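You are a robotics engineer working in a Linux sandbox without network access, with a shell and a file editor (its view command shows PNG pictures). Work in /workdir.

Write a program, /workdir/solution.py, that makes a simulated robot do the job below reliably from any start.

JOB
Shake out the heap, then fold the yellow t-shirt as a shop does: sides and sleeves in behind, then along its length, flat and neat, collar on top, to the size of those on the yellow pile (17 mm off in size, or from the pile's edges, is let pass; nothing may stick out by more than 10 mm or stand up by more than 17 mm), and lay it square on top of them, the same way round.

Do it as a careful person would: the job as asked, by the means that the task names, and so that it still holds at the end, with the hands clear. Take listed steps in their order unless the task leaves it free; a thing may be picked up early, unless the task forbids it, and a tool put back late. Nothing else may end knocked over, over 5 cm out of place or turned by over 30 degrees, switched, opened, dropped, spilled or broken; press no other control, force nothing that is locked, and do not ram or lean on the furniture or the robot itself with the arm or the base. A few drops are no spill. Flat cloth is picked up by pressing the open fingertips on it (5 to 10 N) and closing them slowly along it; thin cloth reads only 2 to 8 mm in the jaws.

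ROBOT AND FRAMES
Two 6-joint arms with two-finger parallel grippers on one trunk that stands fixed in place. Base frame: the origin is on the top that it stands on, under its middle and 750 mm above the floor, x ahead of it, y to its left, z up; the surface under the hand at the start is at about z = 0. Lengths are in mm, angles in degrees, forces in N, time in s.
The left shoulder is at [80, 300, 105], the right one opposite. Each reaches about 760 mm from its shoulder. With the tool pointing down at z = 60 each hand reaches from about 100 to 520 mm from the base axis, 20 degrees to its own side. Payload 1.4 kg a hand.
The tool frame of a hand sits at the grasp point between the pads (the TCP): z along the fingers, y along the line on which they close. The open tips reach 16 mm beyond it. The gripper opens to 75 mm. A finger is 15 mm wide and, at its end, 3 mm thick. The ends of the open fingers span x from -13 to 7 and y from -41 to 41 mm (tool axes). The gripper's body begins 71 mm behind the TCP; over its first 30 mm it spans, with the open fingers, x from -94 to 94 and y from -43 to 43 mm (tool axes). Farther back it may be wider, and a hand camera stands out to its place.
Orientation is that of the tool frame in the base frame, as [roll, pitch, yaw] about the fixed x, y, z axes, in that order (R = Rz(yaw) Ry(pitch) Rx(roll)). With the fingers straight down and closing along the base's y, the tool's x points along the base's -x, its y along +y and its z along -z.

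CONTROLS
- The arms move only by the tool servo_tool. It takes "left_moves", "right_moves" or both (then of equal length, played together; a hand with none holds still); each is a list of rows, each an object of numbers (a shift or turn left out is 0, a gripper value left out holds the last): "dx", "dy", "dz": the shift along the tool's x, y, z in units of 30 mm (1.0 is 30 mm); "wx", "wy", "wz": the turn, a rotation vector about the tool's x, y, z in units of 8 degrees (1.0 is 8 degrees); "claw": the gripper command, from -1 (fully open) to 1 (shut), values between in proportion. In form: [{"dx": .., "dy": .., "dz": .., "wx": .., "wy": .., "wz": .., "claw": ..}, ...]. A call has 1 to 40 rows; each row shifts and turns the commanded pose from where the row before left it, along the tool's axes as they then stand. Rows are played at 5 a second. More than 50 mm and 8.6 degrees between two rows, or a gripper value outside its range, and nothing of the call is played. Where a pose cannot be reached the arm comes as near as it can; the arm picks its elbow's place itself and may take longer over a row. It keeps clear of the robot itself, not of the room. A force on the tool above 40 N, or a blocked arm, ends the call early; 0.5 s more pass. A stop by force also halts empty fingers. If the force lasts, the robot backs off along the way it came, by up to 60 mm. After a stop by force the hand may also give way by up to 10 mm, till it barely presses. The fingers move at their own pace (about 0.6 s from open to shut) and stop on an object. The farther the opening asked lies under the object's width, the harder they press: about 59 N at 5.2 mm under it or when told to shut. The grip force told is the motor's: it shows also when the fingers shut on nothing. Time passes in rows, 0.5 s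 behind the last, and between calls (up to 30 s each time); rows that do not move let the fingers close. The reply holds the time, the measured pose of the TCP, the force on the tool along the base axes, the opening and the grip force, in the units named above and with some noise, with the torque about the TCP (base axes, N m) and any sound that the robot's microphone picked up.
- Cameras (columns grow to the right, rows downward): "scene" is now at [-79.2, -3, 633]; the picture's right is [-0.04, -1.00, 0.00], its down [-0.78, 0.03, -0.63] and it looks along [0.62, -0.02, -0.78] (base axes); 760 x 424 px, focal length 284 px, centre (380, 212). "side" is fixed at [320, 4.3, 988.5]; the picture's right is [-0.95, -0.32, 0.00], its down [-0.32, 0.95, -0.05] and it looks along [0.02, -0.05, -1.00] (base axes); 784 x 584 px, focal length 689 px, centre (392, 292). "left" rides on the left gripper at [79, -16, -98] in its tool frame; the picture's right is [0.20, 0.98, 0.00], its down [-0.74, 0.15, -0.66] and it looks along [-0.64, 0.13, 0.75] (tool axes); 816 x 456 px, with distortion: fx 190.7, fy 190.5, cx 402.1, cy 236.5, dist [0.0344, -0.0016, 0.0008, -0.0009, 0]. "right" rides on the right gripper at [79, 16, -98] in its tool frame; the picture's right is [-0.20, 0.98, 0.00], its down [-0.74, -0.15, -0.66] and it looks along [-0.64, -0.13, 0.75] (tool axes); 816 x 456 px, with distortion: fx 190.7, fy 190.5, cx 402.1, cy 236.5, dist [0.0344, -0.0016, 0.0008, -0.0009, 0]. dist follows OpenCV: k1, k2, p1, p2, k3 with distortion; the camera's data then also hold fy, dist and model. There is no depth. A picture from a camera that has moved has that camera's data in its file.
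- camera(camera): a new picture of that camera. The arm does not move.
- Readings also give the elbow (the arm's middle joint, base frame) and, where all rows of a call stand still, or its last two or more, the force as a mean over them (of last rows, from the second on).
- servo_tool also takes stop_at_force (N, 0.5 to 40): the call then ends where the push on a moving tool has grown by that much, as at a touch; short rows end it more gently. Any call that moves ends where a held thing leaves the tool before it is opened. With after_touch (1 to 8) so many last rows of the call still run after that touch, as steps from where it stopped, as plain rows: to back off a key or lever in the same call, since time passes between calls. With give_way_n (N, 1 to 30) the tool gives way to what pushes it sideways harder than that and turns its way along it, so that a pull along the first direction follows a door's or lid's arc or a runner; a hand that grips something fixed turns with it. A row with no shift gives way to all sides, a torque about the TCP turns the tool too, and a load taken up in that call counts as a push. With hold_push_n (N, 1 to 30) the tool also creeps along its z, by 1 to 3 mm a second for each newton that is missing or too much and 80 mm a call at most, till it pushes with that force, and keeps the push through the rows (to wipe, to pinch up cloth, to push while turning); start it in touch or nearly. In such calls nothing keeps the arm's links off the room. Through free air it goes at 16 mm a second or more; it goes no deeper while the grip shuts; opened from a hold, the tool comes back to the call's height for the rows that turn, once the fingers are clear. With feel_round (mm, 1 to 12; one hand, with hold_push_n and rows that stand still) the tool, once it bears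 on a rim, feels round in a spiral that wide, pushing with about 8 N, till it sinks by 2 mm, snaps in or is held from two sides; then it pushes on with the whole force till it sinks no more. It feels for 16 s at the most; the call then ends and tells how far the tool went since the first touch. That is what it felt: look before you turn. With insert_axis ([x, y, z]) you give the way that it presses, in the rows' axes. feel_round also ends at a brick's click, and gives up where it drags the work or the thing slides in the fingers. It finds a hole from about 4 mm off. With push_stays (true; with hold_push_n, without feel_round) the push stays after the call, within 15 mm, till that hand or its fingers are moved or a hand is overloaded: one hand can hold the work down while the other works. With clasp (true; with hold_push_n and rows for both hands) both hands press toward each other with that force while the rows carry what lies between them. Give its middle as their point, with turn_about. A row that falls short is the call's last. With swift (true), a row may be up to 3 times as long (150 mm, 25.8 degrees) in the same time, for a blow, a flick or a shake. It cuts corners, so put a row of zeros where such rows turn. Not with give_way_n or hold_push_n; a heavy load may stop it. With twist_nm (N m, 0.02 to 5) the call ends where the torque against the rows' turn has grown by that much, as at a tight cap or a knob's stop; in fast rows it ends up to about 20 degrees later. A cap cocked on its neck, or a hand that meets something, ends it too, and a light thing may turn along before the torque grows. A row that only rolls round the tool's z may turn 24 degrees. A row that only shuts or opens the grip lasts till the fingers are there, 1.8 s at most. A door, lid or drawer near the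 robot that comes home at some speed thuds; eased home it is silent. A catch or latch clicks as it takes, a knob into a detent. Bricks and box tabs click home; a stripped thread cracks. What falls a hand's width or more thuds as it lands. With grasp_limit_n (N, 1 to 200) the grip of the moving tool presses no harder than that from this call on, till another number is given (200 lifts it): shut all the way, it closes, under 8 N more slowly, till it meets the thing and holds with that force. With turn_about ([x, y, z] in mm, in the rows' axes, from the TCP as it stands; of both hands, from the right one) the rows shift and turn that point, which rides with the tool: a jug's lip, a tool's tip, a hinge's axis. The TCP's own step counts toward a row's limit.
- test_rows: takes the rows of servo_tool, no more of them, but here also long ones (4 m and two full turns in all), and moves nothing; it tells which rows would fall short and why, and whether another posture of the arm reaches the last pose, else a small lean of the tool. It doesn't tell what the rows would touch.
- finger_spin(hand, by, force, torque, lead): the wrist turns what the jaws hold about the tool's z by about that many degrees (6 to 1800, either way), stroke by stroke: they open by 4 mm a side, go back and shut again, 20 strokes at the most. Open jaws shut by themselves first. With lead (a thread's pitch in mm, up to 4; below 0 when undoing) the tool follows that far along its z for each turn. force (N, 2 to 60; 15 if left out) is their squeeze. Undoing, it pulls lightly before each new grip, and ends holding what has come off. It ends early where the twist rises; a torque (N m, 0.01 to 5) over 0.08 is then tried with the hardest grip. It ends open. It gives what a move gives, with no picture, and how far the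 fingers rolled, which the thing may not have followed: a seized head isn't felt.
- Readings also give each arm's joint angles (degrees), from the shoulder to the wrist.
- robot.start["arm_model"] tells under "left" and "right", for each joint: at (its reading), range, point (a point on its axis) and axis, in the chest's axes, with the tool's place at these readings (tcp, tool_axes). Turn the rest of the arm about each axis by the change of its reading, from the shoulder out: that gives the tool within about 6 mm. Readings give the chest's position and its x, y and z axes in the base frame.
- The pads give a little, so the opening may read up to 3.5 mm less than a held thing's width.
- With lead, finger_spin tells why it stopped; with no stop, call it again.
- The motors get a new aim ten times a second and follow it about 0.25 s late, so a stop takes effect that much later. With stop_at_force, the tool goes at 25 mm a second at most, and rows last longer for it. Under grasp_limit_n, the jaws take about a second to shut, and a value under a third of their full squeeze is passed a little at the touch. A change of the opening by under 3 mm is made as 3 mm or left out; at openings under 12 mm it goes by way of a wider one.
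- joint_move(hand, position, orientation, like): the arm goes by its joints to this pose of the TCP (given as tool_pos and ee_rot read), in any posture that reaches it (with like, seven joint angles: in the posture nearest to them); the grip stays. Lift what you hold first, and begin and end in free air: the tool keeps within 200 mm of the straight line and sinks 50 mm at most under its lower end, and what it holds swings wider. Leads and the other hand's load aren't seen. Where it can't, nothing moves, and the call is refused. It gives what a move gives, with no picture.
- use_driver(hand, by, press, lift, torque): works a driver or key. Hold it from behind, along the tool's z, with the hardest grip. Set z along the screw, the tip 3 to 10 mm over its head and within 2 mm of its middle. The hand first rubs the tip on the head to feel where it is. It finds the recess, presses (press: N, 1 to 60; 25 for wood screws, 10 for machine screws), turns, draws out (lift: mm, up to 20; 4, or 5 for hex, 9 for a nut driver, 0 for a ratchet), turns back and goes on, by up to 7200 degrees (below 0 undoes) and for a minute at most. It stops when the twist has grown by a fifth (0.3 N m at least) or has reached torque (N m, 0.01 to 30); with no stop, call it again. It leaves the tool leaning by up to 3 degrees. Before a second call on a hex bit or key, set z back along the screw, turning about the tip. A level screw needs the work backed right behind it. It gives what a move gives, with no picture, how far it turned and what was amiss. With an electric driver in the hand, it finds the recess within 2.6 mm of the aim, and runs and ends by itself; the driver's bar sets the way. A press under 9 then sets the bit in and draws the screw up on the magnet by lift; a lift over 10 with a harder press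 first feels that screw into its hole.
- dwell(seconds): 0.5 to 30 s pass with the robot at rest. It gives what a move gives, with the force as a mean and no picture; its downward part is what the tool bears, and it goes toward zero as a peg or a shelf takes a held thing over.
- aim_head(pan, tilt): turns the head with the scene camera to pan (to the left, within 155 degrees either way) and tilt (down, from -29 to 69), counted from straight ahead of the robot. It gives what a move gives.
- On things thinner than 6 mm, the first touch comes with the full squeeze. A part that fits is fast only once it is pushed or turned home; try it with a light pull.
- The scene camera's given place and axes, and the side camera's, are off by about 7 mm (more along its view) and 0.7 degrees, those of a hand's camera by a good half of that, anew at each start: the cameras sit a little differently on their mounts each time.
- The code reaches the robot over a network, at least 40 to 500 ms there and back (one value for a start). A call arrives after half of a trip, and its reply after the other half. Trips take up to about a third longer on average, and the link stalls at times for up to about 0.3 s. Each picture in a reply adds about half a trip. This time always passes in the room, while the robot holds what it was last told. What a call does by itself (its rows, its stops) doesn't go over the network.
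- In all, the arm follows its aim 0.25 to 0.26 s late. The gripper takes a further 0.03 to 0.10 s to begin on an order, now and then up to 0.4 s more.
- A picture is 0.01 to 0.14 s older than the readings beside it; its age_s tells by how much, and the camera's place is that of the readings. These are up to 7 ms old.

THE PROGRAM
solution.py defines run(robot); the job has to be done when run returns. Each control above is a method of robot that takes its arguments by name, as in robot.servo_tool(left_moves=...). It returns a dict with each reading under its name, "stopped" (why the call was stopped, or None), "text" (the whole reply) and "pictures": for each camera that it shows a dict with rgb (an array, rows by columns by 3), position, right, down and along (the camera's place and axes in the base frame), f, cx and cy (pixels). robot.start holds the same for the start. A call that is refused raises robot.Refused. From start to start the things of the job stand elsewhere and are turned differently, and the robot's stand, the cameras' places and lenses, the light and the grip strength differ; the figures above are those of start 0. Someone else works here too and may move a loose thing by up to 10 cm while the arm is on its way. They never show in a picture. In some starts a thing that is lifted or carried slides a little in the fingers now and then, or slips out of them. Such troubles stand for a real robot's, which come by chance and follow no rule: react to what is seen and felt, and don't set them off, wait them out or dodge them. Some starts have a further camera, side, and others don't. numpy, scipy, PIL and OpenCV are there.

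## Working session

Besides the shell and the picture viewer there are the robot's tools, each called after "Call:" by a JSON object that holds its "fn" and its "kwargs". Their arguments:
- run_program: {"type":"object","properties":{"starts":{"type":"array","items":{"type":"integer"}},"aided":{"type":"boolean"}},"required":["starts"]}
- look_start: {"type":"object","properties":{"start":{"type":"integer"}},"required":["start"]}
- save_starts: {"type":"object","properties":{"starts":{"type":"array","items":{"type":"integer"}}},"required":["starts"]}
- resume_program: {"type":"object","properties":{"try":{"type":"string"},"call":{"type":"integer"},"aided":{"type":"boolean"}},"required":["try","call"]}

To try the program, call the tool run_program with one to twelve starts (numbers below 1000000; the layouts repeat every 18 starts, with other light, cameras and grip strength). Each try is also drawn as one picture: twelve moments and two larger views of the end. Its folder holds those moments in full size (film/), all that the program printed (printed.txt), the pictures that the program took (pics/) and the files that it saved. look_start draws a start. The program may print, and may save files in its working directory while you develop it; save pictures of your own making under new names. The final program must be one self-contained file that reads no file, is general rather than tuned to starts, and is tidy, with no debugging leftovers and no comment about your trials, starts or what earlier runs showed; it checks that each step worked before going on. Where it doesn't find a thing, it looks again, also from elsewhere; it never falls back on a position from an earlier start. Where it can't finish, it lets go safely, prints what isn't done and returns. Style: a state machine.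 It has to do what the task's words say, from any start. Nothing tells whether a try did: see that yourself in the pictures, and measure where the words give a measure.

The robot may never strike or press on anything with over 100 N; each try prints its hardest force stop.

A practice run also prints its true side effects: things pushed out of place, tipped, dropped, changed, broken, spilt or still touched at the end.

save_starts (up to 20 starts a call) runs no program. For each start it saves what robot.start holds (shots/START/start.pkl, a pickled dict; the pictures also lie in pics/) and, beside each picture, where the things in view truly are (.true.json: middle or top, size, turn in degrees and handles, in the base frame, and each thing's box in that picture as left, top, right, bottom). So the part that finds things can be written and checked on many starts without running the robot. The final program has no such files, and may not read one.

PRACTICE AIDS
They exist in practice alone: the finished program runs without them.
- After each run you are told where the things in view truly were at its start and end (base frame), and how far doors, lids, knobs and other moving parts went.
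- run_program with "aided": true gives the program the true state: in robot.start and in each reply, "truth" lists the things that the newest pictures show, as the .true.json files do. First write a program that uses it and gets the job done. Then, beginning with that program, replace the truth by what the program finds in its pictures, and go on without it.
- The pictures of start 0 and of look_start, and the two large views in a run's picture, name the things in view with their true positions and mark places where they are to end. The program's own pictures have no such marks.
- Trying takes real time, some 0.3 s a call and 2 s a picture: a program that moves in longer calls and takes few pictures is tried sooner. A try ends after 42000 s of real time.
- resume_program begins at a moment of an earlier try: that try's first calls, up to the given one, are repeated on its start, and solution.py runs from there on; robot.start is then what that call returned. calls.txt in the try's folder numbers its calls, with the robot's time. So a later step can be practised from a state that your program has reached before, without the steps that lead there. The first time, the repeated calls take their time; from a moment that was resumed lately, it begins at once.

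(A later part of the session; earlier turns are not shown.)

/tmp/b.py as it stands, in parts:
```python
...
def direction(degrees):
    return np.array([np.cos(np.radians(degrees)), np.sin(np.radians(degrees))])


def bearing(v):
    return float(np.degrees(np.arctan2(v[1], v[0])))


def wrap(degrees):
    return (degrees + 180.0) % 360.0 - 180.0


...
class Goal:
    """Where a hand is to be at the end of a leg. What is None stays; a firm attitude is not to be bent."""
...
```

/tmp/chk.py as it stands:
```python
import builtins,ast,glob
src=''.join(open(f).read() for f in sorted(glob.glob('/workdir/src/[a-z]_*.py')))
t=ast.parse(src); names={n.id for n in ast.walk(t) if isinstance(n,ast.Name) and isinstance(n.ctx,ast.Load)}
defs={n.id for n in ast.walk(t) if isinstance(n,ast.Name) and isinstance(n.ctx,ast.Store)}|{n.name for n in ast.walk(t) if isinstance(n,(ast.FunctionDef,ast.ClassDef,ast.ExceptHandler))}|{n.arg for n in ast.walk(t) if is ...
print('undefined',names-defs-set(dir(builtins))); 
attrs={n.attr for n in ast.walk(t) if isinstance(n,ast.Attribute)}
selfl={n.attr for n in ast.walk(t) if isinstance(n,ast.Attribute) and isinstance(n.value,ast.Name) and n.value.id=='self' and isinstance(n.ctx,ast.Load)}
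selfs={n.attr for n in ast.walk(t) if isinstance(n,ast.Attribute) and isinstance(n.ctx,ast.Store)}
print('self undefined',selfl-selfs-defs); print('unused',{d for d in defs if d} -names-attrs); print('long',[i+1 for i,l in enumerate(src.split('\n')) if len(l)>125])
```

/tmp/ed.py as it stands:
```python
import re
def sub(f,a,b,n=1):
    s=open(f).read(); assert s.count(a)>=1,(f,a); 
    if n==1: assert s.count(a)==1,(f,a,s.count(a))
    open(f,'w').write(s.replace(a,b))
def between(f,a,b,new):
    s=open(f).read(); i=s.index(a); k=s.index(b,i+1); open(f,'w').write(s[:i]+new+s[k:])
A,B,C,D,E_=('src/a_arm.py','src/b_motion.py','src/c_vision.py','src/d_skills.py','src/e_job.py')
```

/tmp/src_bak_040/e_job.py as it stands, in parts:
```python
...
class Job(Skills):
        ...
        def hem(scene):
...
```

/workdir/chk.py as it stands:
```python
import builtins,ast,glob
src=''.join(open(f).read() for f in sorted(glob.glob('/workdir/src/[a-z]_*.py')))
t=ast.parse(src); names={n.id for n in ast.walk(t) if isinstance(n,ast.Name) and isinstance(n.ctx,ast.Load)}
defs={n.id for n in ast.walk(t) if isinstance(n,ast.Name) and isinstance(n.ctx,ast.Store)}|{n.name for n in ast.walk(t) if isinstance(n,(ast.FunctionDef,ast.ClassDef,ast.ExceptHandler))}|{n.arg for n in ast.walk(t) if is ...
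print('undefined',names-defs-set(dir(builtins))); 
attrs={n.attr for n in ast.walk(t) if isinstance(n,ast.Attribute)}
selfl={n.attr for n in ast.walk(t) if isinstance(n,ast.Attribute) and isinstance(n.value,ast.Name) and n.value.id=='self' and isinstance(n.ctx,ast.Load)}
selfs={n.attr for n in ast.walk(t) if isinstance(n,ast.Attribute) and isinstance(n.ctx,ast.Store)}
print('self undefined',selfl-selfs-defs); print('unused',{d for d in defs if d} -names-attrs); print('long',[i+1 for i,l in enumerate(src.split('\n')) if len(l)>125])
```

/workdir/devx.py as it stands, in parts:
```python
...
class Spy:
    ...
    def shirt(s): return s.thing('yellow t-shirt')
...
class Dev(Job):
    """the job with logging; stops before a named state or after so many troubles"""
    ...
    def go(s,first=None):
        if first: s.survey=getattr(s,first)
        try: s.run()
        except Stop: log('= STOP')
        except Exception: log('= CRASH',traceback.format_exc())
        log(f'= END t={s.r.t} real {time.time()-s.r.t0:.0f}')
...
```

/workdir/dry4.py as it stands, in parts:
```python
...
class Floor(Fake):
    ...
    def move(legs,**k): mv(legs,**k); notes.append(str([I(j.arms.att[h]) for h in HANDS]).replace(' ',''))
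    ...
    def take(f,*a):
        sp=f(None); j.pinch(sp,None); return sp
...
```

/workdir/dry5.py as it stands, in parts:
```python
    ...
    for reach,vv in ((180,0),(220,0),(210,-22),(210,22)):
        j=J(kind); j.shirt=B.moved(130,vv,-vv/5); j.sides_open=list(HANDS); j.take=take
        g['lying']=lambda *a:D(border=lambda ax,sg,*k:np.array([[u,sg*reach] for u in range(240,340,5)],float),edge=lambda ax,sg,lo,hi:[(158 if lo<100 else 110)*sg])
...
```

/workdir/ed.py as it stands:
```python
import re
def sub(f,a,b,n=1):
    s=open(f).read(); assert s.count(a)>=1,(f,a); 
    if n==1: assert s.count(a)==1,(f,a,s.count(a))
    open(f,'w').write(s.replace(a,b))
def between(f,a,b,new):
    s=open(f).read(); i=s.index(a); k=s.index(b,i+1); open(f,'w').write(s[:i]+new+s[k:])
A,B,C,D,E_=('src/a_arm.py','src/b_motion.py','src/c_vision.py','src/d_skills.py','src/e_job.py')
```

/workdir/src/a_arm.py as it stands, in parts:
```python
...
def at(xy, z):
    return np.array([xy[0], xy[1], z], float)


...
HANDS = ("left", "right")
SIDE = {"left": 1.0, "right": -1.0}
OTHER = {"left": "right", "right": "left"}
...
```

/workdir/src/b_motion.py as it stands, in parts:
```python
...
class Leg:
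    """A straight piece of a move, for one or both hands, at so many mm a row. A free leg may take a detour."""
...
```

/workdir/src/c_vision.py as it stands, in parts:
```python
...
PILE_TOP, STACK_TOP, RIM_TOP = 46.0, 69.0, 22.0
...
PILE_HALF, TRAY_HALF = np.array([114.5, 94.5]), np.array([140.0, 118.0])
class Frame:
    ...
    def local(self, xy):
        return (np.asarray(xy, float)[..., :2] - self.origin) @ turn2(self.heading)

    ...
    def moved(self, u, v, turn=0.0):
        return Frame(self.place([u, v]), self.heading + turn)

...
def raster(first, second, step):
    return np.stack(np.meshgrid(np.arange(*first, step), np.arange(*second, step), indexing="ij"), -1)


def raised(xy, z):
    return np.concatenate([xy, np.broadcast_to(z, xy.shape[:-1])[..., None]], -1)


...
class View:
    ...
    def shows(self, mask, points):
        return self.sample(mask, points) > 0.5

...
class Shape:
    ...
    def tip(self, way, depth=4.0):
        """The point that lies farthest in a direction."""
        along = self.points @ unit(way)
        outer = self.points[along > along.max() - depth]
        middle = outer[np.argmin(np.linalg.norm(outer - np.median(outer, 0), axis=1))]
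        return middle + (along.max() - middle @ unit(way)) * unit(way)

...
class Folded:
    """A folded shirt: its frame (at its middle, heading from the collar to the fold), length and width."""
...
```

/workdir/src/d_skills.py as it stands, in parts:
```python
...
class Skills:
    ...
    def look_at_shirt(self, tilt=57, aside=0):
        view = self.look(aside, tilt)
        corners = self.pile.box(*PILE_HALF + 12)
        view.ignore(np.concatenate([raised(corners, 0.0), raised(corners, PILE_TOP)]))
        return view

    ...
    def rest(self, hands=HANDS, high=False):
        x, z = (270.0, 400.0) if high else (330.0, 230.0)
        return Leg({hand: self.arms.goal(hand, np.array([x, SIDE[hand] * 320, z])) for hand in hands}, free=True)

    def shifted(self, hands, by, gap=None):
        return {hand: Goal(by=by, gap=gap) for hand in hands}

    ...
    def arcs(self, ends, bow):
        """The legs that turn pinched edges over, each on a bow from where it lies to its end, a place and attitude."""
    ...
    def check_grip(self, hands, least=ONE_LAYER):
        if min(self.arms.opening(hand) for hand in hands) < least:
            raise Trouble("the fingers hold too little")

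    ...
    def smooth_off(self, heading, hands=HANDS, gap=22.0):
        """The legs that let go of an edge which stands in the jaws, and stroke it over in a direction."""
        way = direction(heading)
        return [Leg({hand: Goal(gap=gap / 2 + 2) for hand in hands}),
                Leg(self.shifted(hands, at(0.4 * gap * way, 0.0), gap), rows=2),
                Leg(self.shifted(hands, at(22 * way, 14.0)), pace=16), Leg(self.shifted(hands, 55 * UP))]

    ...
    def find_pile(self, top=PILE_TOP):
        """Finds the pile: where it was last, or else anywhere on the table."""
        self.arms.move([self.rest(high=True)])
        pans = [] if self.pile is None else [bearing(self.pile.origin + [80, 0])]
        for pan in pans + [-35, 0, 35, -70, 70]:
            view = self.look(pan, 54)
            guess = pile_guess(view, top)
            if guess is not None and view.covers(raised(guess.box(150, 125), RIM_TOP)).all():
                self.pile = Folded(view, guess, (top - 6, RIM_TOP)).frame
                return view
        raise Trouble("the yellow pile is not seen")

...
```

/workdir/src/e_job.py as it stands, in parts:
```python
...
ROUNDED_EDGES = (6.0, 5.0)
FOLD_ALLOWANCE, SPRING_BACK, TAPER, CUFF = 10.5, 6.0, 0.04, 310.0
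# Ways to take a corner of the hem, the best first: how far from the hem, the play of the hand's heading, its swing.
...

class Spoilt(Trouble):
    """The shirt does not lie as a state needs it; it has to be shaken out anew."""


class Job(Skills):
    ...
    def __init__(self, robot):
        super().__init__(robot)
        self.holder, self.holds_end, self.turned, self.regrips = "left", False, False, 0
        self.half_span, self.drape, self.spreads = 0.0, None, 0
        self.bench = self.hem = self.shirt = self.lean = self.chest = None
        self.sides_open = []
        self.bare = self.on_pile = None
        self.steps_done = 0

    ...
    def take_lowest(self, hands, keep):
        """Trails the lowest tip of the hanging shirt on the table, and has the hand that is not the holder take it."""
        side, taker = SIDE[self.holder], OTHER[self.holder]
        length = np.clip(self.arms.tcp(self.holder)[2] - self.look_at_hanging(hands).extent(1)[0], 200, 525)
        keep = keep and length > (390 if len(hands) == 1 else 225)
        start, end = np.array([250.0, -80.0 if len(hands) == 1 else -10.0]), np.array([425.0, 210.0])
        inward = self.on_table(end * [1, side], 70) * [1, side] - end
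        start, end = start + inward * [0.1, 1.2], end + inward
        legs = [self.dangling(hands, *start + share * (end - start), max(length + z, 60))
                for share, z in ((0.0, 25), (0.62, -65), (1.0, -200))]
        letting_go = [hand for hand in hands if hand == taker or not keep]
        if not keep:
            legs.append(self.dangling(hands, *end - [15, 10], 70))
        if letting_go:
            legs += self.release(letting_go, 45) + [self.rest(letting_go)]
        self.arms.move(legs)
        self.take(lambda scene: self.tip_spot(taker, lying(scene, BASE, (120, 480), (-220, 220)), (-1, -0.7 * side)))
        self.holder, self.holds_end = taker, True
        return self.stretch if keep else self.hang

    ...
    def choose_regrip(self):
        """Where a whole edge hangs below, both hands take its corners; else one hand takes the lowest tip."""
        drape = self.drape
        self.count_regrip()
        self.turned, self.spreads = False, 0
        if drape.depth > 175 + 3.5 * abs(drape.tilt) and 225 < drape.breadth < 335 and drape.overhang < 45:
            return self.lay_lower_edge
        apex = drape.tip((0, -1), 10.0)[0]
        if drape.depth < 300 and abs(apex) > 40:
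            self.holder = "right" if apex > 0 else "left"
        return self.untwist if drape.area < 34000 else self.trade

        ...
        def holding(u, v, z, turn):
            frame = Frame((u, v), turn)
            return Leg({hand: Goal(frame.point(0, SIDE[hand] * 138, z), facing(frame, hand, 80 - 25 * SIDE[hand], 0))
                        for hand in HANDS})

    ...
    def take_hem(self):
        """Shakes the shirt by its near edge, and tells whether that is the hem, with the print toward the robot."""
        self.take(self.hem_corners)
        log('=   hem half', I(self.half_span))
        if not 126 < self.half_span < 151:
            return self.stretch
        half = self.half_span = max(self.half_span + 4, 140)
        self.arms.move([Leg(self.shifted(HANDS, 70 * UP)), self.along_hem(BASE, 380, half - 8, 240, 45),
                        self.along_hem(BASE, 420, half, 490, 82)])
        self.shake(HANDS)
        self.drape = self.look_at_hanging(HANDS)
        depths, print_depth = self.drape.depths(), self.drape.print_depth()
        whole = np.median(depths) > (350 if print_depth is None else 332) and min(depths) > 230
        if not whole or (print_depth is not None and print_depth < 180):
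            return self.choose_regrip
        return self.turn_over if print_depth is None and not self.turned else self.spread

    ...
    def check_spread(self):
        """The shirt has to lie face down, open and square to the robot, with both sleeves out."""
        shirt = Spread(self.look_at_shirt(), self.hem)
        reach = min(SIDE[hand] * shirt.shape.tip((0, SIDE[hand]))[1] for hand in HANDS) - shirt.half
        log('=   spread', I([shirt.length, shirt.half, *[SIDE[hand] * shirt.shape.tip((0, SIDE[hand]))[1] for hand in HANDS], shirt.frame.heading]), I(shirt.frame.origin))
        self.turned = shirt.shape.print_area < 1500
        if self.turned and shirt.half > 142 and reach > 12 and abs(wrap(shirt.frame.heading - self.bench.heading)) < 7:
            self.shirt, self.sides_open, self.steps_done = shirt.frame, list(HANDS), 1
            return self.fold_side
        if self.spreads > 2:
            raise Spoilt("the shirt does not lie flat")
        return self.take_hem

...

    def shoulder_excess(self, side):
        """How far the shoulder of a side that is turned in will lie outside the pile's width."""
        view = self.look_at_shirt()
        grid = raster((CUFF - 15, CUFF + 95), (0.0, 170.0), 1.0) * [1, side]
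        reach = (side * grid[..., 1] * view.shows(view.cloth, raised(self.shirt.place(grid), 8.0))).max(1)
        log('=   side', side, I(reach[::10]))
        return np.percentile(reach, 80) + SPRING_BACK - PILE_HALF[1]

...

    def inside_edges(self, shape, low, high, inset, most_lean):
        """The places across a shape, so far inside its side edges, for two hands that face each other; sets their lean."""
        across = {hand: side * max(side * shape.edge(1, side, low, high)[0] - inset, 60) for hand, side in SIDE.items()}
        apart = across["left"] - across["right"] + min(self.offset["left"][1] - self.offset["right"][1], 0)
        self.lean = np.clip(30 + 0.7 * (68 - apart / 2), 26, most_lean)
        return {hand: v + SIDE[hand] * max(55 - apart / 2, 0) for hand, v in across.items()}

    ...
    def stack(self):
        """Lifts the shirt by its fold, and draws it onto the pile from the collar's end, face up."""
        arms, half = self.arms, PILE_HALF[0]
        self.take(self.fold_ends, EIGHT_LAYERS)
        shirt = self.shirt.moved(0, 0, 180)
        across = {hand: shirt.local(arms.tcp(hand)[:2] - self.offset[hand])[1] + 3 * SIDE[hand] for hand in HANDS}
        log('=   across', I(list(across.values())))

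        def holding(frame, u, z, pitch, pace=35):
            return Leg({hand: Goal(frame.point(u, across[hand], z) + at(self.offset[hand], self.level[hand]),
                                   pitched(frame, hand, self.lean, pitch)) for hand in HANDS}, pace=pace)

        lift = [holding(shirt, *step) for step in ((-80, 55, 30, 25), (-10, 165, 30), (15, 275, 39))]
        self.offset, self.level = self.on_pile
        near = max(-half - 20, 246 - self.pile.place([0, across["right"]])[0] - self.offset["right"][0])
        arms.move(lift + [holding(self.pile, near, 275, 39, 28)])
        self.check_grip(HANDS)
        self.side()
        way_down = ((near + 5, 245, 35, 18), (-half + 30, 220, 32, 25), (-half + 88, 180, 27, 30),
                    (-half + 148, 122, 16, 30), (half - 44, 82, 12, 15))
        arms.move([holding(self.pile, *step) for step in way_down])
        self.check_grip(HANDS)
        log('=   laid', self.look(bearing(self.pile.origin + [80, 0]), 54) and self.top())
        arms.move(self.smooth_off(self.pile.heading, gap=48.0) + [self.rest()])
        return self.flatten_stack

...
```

```bash
cd /workdir; cp -r src /tmp/src_bak_072; cat > /tmp/e1.py <<'E'
exec(open('/workdir/ed.py').read())
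between(E_,"    def shoulder_excess","    def inside_edges",'''    def side_excess(self, side):
        """How far the fold of a side that is turned in lies outside its line: along the sleeve, and along the body."""
        view = self.look_at_shirt()
        grid = raster((20.0, 405.0), (0.0, 170.0), 1.0) * [1, side]
        reach = (side * grid[..., 1] * view.shows(view.cloth, raised(self.shirt.place(grid), 8.0))).max(1)
        u = grid[:, 0, 0]
        excess = reach - fold_line(u)
        log('=   side', side, I(excess[::20]))
        return np.array([np.percentile(excess[stretch], 75) for stretch in (u > 240, u < 210)])

    def fold_side(self):
        """Turns one side in, by its cuff and its corner of the hem together, and draws it on till its fold is in line."""
        at_cuff, ends = self.sides_open[0], {}
        side, hands = SIDE[at_cuff], (at_cuff, OTHER[at_cuff])
        ahead, outward = direction(self.shirt.heading), side * direction(self.shirt.heading + 90)
        for hand, spot in self.take(self.cuff_and_corner).items():
            u, v = self.shirt.local(spot.xy)
            flap = side * v - fold_line(u) - FOLD_ALLOWANCE
            place = self.shirt.place([u - 3 * (hand == at_cuff), v - 2 * side * flap])
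            ends[hand] = at(place + self.offset[hand], 28.0), spot.att + at(18 * outward, 0.0)
        self.arms.move(self.arcs(ends, 0.92))
        self.check_grip(HANDS)
        drawn, pulls = np.zeros(2), (at(-1.8 * outward - 0.7 * ahead, 0.0), at(-1.6 * outward, 0.0))
        while (excess := np.clip(self.side_excess(side), 0, np.minimum([22, 14] - drawn, 10))).max() > 2.5:
            self.arms.move([Leg({hand: Goal(by=by * pull) for hand, by, pull in zip(hands, excess, pulls)}, pace=20)])
            drawn += excess
        self.arms.move(self.smooth_off(bearing(-outward)) + [Leg(self.shifted([at_cuff], at(50 * ahead, 40.0)))]
                       + [self.rest([hand]) for hand in hands])
        self.sides_open.pop(0)
        return self.fold_side if self.sides_open else self.fold_length

''')
sub(E_,"FOLD_ALLOWANCE, SPRING_BACK, TAPER, CUFF = 10.5, 6.0, 0.04, 310.0","FOLD_ALLOWANCE, SPRING_BACK, TAPER, CUFF = 16.5, 6.0, 0.03, 310.0\n# Where the hands aim on the pile, since the shirt hangs askew from them.\nLANDING = (-2.0, 5.0)")
sub(E_,'''class Spoilt(Trouble):''','''def fold_line(u):
    """How far from the shirt's middle a side is to be folded, so far from the hem."""
    return PILE_HALF[1] - SPRING_BACK + TAPER * (u - CUFF)


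class Spoilt(Trouble):''')
sub(E_,"shirt.half > 142","shirt.half > 150")
sub(E_,'''        near = max(-half - 20, 246 - self.pile.place([0, across["right"]])[0] - self.offset["right"][0])
        arms.move(lift + [holding(self.pile, near, 275, 39, 28)])''','''        pile = self.pile.moved(*LANDING)
        near = max(-half - 20, 246 - pile.place([0, across["right"]])[0] - self.offset["right"][0])
        arms.move(lift + [holding(pile, near, 275, 39, 28)])''')
sub(E_,"arms.move([holding(self.pile, *step) for step in way_down])","arms.move([holding(pile, *step) for step in way_down])")
sub(E_,"self.smooth_off(self.pile.heading, gap=48.0)","self.smooth_off(pile.heading, gap=48.0)")
sub(E_,"        if drape.depth < 300 and abs(apex) > 40:","        if not self.traded and drape.depth < 300 and abs(apex) > 40:")
sub(E_,'''self.holder, self.holds_end, self.turned, self.regrips = "left", False, False, 0''','''self.holder, self.regrips = "left", 0
        self.holds_end = self.traded = self.turned = False''')
sub(E_,"        self.holder, self.holds_end = taker, True\n","        self.holder, self.holds_end, self.traded = taker, True, len(hands) == 2\n")
sub(E_,'''        self.take(self.hem_corners)
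''','''        self.take(self.hem_corners)
        self.traded = False
''')
sub(E_,'''"""Where a whole edge hangs below, both hands take its corners; else one hand takes the lowest tip."""''','''"""Where a whole edge hangs below, both hands take its corners; else the hands take the lowest tip by turns."""''')
sub(D,'''                self.pile = Folded(view, guess, (top - 6, RIM_TOP)).frame
''','''                if self.pile is not None:
                    guess.heading = self.pile.heading + wrap(4 * (guess.heading - self.pile.heading)) / 4
                self.pile = Folded(view, guess, (top - 6, RIM_TOP)).frame
''')
E
python /tmp/e1.py; grep -n "shoulder_excess" *.py; sed -i 's/j.shoulder_excess=lambda s:[^;]*/j.side_excess=lambda s:np.array([9.,6.])/' dry4.py; grep -n "excess" dry*.py; python chk.py
```

```text
undefined {'I', 'log'}
self undefined set()
unused {'Job', '_', 'run'}
long [1081, 1333, 1410, 1478, 1593]
```

```bash
cd /workdir; sed -i "s/j.sides_open=list(HANDS); j.take=take/j.sides_open=list(HANDS); j.take=take; j.side_excess=lambda s:np.array([9.,6.])/" dry5.py; (OMP_NUM_THREADS=1 python dry5.py slant > /tmp/d1.txt 2>&1 &  OMP_NUM_THREADS=1 python dry5.py shallow > /tmp/d2.txt 2>&1; wait); grep -h "^ *side\|TROUBLE\|Error" /tmp/d1.txt /tmp/d2.txt | cut -c1-220
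```

```text
side 180 15.4s
side 17.8s STRAIN 3.61 [left 51/52 [214, -223, -2, 37, 6, -5] slack -15 body -47] [right 51/52 [503, -167, -3, 45, 23, 26] slack 52 body 192] STRAIN 0.69 [left 45/50 [214, -223, 49, -6, -10, 45] slack 4 body 57] [right 4
side 220 16.4s
side 18.6s STRAIN 0.85 [left 45/50 [214, -223, 50, -7, -11, 35] slack 1 body 50] [right 49/50 [513, -206, -3, 32, 25, 33] slack 66 body 236] STRAIN 0.71 [left 45/50 [214, -223, 49, -6, -10, 45] slack 4 body 57] [right 49
side 210 16.0s
side 18.8s STRAIN 1.58 [left 47/51 [231, -240, 37, -6, -11, 39] slack -4 body 58] [right 50/51 [524, -189, -3, 32, 25, 33] slack 69 body 236] STRAIN 1.47 [left 46/51 [231, -240, 49, -6, -10, 49] slack -3 body 74] [right 
side 210 16.4s
side 18.2s STRAIN 1.18 [left 45/49 [198, -206, 37, -9, -5, 31] slack -1 body 30] [right 48/49 [495, -202, -3, 34, 22, 31] slack 60 body 222] STRAIN 0.57 [left 45/49 [198, -206, 36, -8, -5, 41] slack 4 body 34] STRAIN 0.5
side 180 16.6s
side 16.6s
side 220 17.4s
side 17.6s
side 210 16.6s
side 17.8s STRAIN 0.71 [left 47/48 [164, -172, -2, -10, 1, 24] slack 12 body 5] STRAIN 0.47 [left 47/48 [164, -172, -2, -10, -2, 24] slack 19 body 10]
side 210 17.0s STRAIN 0.71 [right 47/48 [164, 172, -2, -10, -1, -24] slack 12 body 5] STRAIN 0.47 [right 47/48 [164, 172, -2, -10, 2, -24] slack 19 body 10]
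side 17.2s
```

```bash
cd /workdir; cat > solution.py <<'E'
exec(open('/workdir/devx.py').read())
@guarded
def run(robot):
    j=Dev(robot); j.limit=800; j.unfold_limit=340; j.max_troubles=5; j.go()
E
```

```text
(no output)
```

Call:
{"fn": "run_program", "kwargs": {"starts": [271,272,275,277,279,284,285,287,286,278,283,270], "aided": true}}

```text
start 271: the program ran to its end; ended at 545 s after 271 calls; force stops 0; side effects: none; picture: runs/073_start271/film.png
truly, at the start (base frame, mm): yellow t-shirt middle [381.0, -38.0, 33.0], its own corners (two of the hem, then the upper outer ends) [[398.0, -19.0, 1.0], [385.0, -70.0, 2.0], [409.0, -125.0, 1.0], [335.0, 14.0, 1.0]], the middle of its top edge [381.0, -64.0, 69.0], 18% lying open; folded yellow t-shirt middle [323.0, -430.0, 35.0], turned 84.0 degrees; folded yellow t-shirt middle [323.0, -419.0, 14.0], turned 82.0 degrees; stock tray middle [323.0, -427.0, 11.0], turned 83.0 degrees
truly, at the end (base frame, mm): yellow t-shirt middle [340.0, 80.0, 33.0], its own corners (two of the hem, then the upper outer ends) [[318.0, 33.0, 1.0], [298.0, 97.0, 2.0], [306.0, 31.0, 51.0], [320.0, 53.0, 36.0]], the middle of its top edge [250.0, -3.0, 22.0], 19% lying open; folded yellow t-shirt middle [301.0, -401.0, 35.0], turned 89.0 degrees; folded yellow t-shirt middle [300.0, -394.0, 14.0], turned 87.0 degrees; stock tray middle [301.0, -393.0, 11.0], turned 88.0 degrees
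check_stack: the shirt does not lie square on the pile
clear_pile: a move was stopped

start 272: the program ran to its end; ended at 423 s after 223 calls; force stops 0; side effects: none; picture: runs/073_start272/film.png
truly, at the start (base frame, mm): yellow t-shirt middle [352.0, 95.0, 33.0], its own corners (two of the hem, then the upper outer ends) [[365.0, 117.0, 1.0], [364.0, 65.0, 2.0], [399.0, 17.0, 1.0], [296.0, 136.0, 1.0]], the middle of its top edge [359.0, 70.0, 69.0], 18% lying open; folded yellow t-shirt middle [308.0, -399.0, 35.0], turned 72.0 degrees; folded yellow t-shirt middle [310.0, -394.0, 14.0], turned 70.0 degrees; stock tray middle [309.0, -396.0, 11.0], turned 71.0 degrees
truly, at the end (base frame, mm): yellow t-shirt middle [319.0, -405.0, 58.0], its own corners (two of the hem, then the upper outer ends) [[222.0, -414.0, 62.0], [247.0, -338.0, 55.0], [271.0, -368.0, 61.0], [254.0, -420.0, 58.0]], the middle of its top edge [217.0, -371.0, 49.0], 28% lying open; folded yellow t-shirt middle [313.0, -400.0, 35.0], turned 74.0 degrees; folded yellow t-shirt middle [313.0, -395.0, 14.0], turned 72.0 degrees; stock tray middle [315.0, -394.0, 11.0], turned 72.0 degrees
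done: the shirt lies folded on the pile

start 275: the program ran to its end; ended at 490 s after 254 calls; force stops 1, the hardest at 40 N; side effects: none; picture: runs/073_start275/film.png
truly, at the start (base frame, mm): yellow t-shirt middle [311.0, 181.0, 33.0], its own corners (two of the hem, then the upper outer ends) [[332.0, 194.0, 1.0], [306.0, 149.0, 2.0], [314.0, 90.0, 1.0], [281.0, 243.0, 1.0]], the middle of its top edge [304.0, 155.0, 69.0], 18% lying open; folded yellow t-shirt middle [294.0, -223.0, 35.0], turned 99.0 degrees; folded yellow t-shirt middle [290.0, -223.0, 14.0], turned 98.0 degrees; stock tray middle [293.0, -220.0, 11.0], turned 99.0 degrees
truly, at the end (base frame, mm): yellow t-shirt middle [315.0, -220.0, 58.0], its own corners (two of the hem, then the upper outer ends) [[227.0, -289.0, 51.0], [237.0, -185.0, 54.0], [250.0, -191.0, 55.0], [276.0, -291.0, 58.0]], the middle of its top edge [204.0, -249.0, 47.0], 28% lying open; folded yellow t-shirt middle [310.0, -223.0, 35.0], turned 99.0 degrees; folded yellow t-shirt middle [306.0, -223.0, 14.0], turned 98.0 degrees; stock tray middle [308.0, -215.0, 11.0], turned 99.0 degrees
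done: the shirt lies folded on the pile

start 277: the program ran to its end; ended at 708 s after 324 calls; force stops 0; side effects: rs tray was pushed out of place; picture: runs/073_start277/film.png
truly, at the start (base frame, mm): yellow t-shirt middle [318.0, -63.0, 33.0], its own corners (two of the hem, then the upper outer ends) [[333.0, -43.0, 1.0], [326.0, -94.0, 2.0], [356.0, -146.0, 1.0], [266.0, -17.0, 1.0]], the middle of its top edge [322.0, -90.0, 69.0], 18% lying open; folded yellow t-shirt middle [293.0, -483.0, 35.0], turned 95.0 degrees; folded yellow t-shirt middle [289.0, -481.0, 14.0], turned 94.0 degrees; stock tray middle [293.0, -480.0, 11.0], turned 94.0 degrees
truly, at the end (base frame, mm): yellow t-shirt middle [362.0, 81.0, 29.0], its own corners (two of the hem, then the upper outer ends) [[399.0, 70.0, 2.0], [307.0, 115.0, 5.0], [340.0, 52.0, 35.0], [315.0, 53.0, 10.0]], the middle of its top edge [234.0, 10.0, 14.0], 21% lying open; folded yellow t-shirt middle [310.0, -389.0, 35.0], turned 87.0 degrees; folded yellow t-shirt middle [309.0, -381.0, 14.0], turned 86.0 degrees; stock tray middle [309.0, -383.0, 11.0], turned 87.0 degrees
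check_stack: the shirt does not lie square on the pile

start 279: the program ran to its end; ended at 366 s after 168 calls; force stops 0; side effects: rs tee is still touched; picture: runs/073_start279/film.png
truly, at the start (base frame, mm): yellow t-shirt middle [366.0, -91.0, 33.0], its own corners (two of the hem, then the upper outer ends) [[386.0, -76.0, 1.0], [365.0, -124.0, 2.0], [380.0, -182.0, 1.0], [329.0, -33.0, 1.0]], the middle of its top edge [362.0, -118.0, 69.0], 18% lying open; folded yellow t-shirt middle [294.0, -420.0, 35.0], turned 78.0 degrees; folded yellow t-shirt middle [295.0, -410.0, 14.0], turned 76.0 degrees; stock tray middle [294.0, -417.0, 11.0], turned 77.0 degrees
truly, at the end (base frame, mm): yellow t-shirt middle [406.0, -12.0, 330.0], its own corners (two of the hem, then the upper outer ends) [[382.0, -136.0, 511.0], [384.0, 142.0, 505.0], [405.0, 135.0, 185.0], [441.0, -125.0, 210.0]], the middle of its top edge [400.0, -40.0, 137.0], 12% lying open

start 284: the program ran to its end; ended at 341 s after 155 calls; force stops 0; side effects: rs tray was pushed out of place; rs tee is still touched; picture: runs/073_start284/film.png
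truly, at the start (base frame, mm): yellow t-shirt middle [216.0, 92.0, 33.0], its own corners (two of the hem, then the upper outer ends) [[210.0, 117.0, 1.0], [246.0, 79.0, 2.0], [305.0, 69.0, 1.0], [148.0, 82.0, 1.0]], the middle of its top edge [239.0, 78.0, 69.0], 18% lying open; folded yellow t-shirt middle [516.0, -195.0, 35.0], turned 126.0 degrees; folded yellow t-shirt middle [508.0, -186.0, 14.0], turned 125.0 degrees; stock tray middle [514.0, -193.0, 11.0], turned 126.0 degrees
truly, at the end (base frame, mm): yellow t-shirt middle [418.0, 37.0, 458.0], its own corners (two of the hem, then the upper outer ends) [[417.0, -112.0, 346.0], [433.0, -220.0, 464.0], [462.0, 53.0, 311.0], [402.0, 203.0, 417.0]], the middle of its top edge [431.0, 199.0, 499.0], 19% lying open

start 285: the program ran to its end; ended at 618 s after 274 calls; force stops 0; side effects: none; picture: runs/073_start285/film.png
truly, at the start (base frame, mm): yellow t-shirt middle [335.0, 71.0, 33.0], its own corners (two of the hem, then the upper outer ends) [[356.0, 85.0, 1.0], [331.0, 39.0, 2.0], [340.0, -20.0, 1.0], [303.0, 132.0, 1.0]], the middle of its top edge [328.0, 45.0, 69.0], 18% lying open; folded yellow t-shirt middle [286.0, -261.0, 35.0], turned 74.0 degrees; folded yellow t-shirt middle [287.0, -254.0, 14.0], turned 72.0 degrees; stock tray middle [286.0, -258.0, 11.0], turned 73.0 degrees
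truly, at the end (base frame, mm): yellow t-shirt middle [312.0, -273.0, 57.0], its own corners (two of the hem, then the upper outer ends) [[197.0, -283.0, 52.0], [254.0, -180.0, 54.0], [263.0, -272.0, 61.0], [295.0, -237.0, 50.0]], the middle of its top edge [211.0, -231.0, 47.0], 28% lying open; folded yellow t-shirt middle [298.0, -262.0, 35.0], turned 72.0 degrees; folded yellow t-shirt middle [300.0, -256.0, 14.0], turned 71.0 degrees; stock tray middle [299.0, -258.0, 11.0], turned 72.0 degrees
done: the shirt lies folded on the pile

start 287: the program ran to its end; ended at 371 s after 215 calls; force stops 0; side effects: rs tray was pushed out of place; rs tee is still touched; picture: runs/073_start287/film.png
truly, at the start (base frame, mm): yellow t-shirt middle [327.0, 85.0, 33.0], its own corners (two of the hem, then the upper outer ends) [[347.0, 100.0, 1.0], [326.0, 52.0, 2.0], [338.0, -6.0, 1.0], [292.0, 144.0, 1.0]], the middle of its top edge [323.0, 59.0, 69.0], 18% lying open; folded yellow t-shirt middle [299.0, -328.0, 35.0], turned 115.0 degrees; folded yellow t-shirt middle [296.0, -321.0, 14.0], turned 113.0 degrees; stock tray middle [298.0, -325.0, 11.0], turned 114.0 degrees
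truly, at the end (base frame, mm): yellow t-shirt middle [418.0, 170.0, 373.0], its own corners (two of the hem, then the upper outer ends) [[456.0, 172.0, 146.0], [402.0, 123.0, 247.0], [403.0, 178.0, 477.0], [435.0, 212.0, 252.0]], the middle of its top edge [416.0, 229.0, 447.0], 8% lying open

start 286: the program ran to its end; ended at 423 s after 216 calls; force stops 0; side effects: rs tray was pushed out of place; picture: runs/073_start286/film.png
truly, at the start (base frame, mm): yellow t-shirt middle [390.0, -102.0, 33.0], its own corners (two of the hem, then the upper outer ends) [[402.0, -80.0, 1.0], [402.0, -132.0, 2.0], [437.0, -180.0, 1.0], [334.0, -62.0, 1.0]], the middle of its top edge [397.0, -128.0, 69.0], 18% lying open; folded yellow t-shirt middle [321.0, -454.0, 35.0], turned 114.0 degrees; folded yellow t-shirt middle [318.0, -448.0, 14.0], turned 112.0 degrees; stock tray middle [320.0, -451.0, 11.0], turned 113.0 degrees
truly, at the end (base frame, mm): yellow t-shirt middle [364.0, 107.0, 25.0], its own corners (two of the hem, then the upper outer ends) [[404.0, 68.0, 2.0], [335.0, 113.0, 2.0], [360.0, 61.0, 55.0], [355.0, 56.0, 2.0]], the middle of its top edge [318.0, 22.0, 1.0], 23% lying open; folded yellow t-shirt middle [318.0, -388.0, 35.0], turned 91.0 degrees; folded yellow t-shirt middle [316.0, -383.0, 14.0], turned 90.0 degrees; stock tray middle [314.0, -379.0, 11.0], turned 92.0 degrees
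check_stack: the shirt does not lie square on the pile

start 278: the program ran to its end; ended at 433 s after 218 calls; force stops 0; side effects: none; picture: runs/073_start278/film.png
truly, at the start (base frame, mm): yellow t-shirt middle [366.0, -66.0, 33.0], its own corners (two of the hem, then the upper outer ends) [[378.0, -44.0, 1.0], [378.0, -96.0, 2.0], [414.0, -143.0, 1.0], [309.0, -27.0, 1.0]], the middle of its top edge [373.0, -91.0, 69.0], 18% lying open; folded yellow t-shirt middle [338.0, -446.0, 35.0], turned 96.0 degrees; folded yellow t-shirt middle [334.0, -445.0, 14.0], turned 95.0 degrees; stock tray middle [337.0, -443.0, 11.0], turned 96.0 degrees
truly, at the end (base frame, mm): yellow t-shirt middle [350.0, -444.0, 57.0], its own corners (two of the hem, then the upper outer ends) [[268.0, -507.0, 52.0], [263.0, -416.0, 54.0], [294.0, -482.0, 66.0], [292.0, -472.0, 50.0]], the middle of its top edge [234.0, -458.0, 45.0], 28% lying open; folded yellow t-shirt middle [348.0, -447.0, 35.0], turned 97.0 degrees; folded yellow t-shirt middle [344.0, -446.0, 14.0], turned 96.0 degrees; stock tray middle [347.0, -443.0, 11.0], turned 97.0 degrees
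done: the shirt lies folded on the pile

start 283: the program ran to its end; ended at 486 s after 244 calls; force stops 0; side effects: none; picture: runs/073_start283/film.png
truly, at the start (base frame, mm): yellow t-shirt middle [319.0, -73.0, 33.0], its own corners (two of the hem, then the upper outer ends) [[336.0, -55.0, 1.0], [323.0, -105.0, 2.0], [345.0, -160.0, 1.0], [274.0, -20.0, 1.0]], the middle of its top edge [319.0, -99.0, 69.0], 18% lying open; folded yellow t-shirt middle [309.0, -438.0, 35.0], turned 102.0 degrees; folded yellow t-shirt middle [305.0, -438.0, 14.0], turned 100.0 degrees; stock tray middle [308.0, -435.0, 11.0], turned 101.0 degrees
truly, at the end (base frame, mm): yellow t-shirt middle [367.0, 85.0, 27.0], its own corners (two of the hem, then the upper outer ends) [[382.0, 42.0, 3.0], [351.0, 92.0, 1.0], [308.0, 14.0, 13.0], [320.0, 54.0, 1.0]], the middle of its top edge [282.0, -8.0, 15.0], 22% lying open; folded yellow t-shirt middle [316.0, -402.0, 35.0], turned 88.0 degrees; folded yellow t-shirt middle [315.0, -395.0, 14.0], turned 87.0 degrees; stock tray middle [317.0, -399.0, 11.0], turned 87.0 degrees
check_stack: the shirt does not lie square on the pile

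start 270: the program ran to its end; ended at 496 s after 263 calls; force stops 0; side effects: rs tray was pushed out of place; picture: runs/073_start270/film.png
truly, at the start (base frame, mm): yellow t-shirt middle [381.0, 74.0, 33.0], its own corners (two of the hem, then the upper outer ends) [[393.0, 96.0, 1.0], [394.0, 44.0, 2.0], [430.0, -3.0, 1.0], [323.0, 112.0, 1.0]], the middle of its top edge [388.0, 49.0, 69.0], 18% lying open; folded yellow t-shirt middle [365.0, -352.0, 35.0], turned 111.0 degrees; folded yellow t-shirt middle [362.0, -348.0, 14.0], turned 109.0 degrees; stock tray middle [364.0, -349.0, 11.0], turned 110.0 degrees
truly, at the end (base frame, mm): yellow t-shirt middle [361.0, 91.0, 33.0], its own corners (two of the hem, then the upper outer ends) [[364.0, 96.0, 1.0], [352.0, 159.0, 1.0], [324.0, 71.0, 18.0], [338.0, 70.0, 11.0]], the middle of its top edge [289.0, 8.0, 19.0], 17% lying open; folded yellow t-shirt middle [329.0, -403.0, 35.0], turned 88.0 degrees; folded yellow t-shirt middle [328.0, -395.0, 14.0], turned 86.0 degrees; stock tray middle [328.0, -399.0, 11.0], turned 87.0 degrees
check_stack: the shirt does not lie square on the pile
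```

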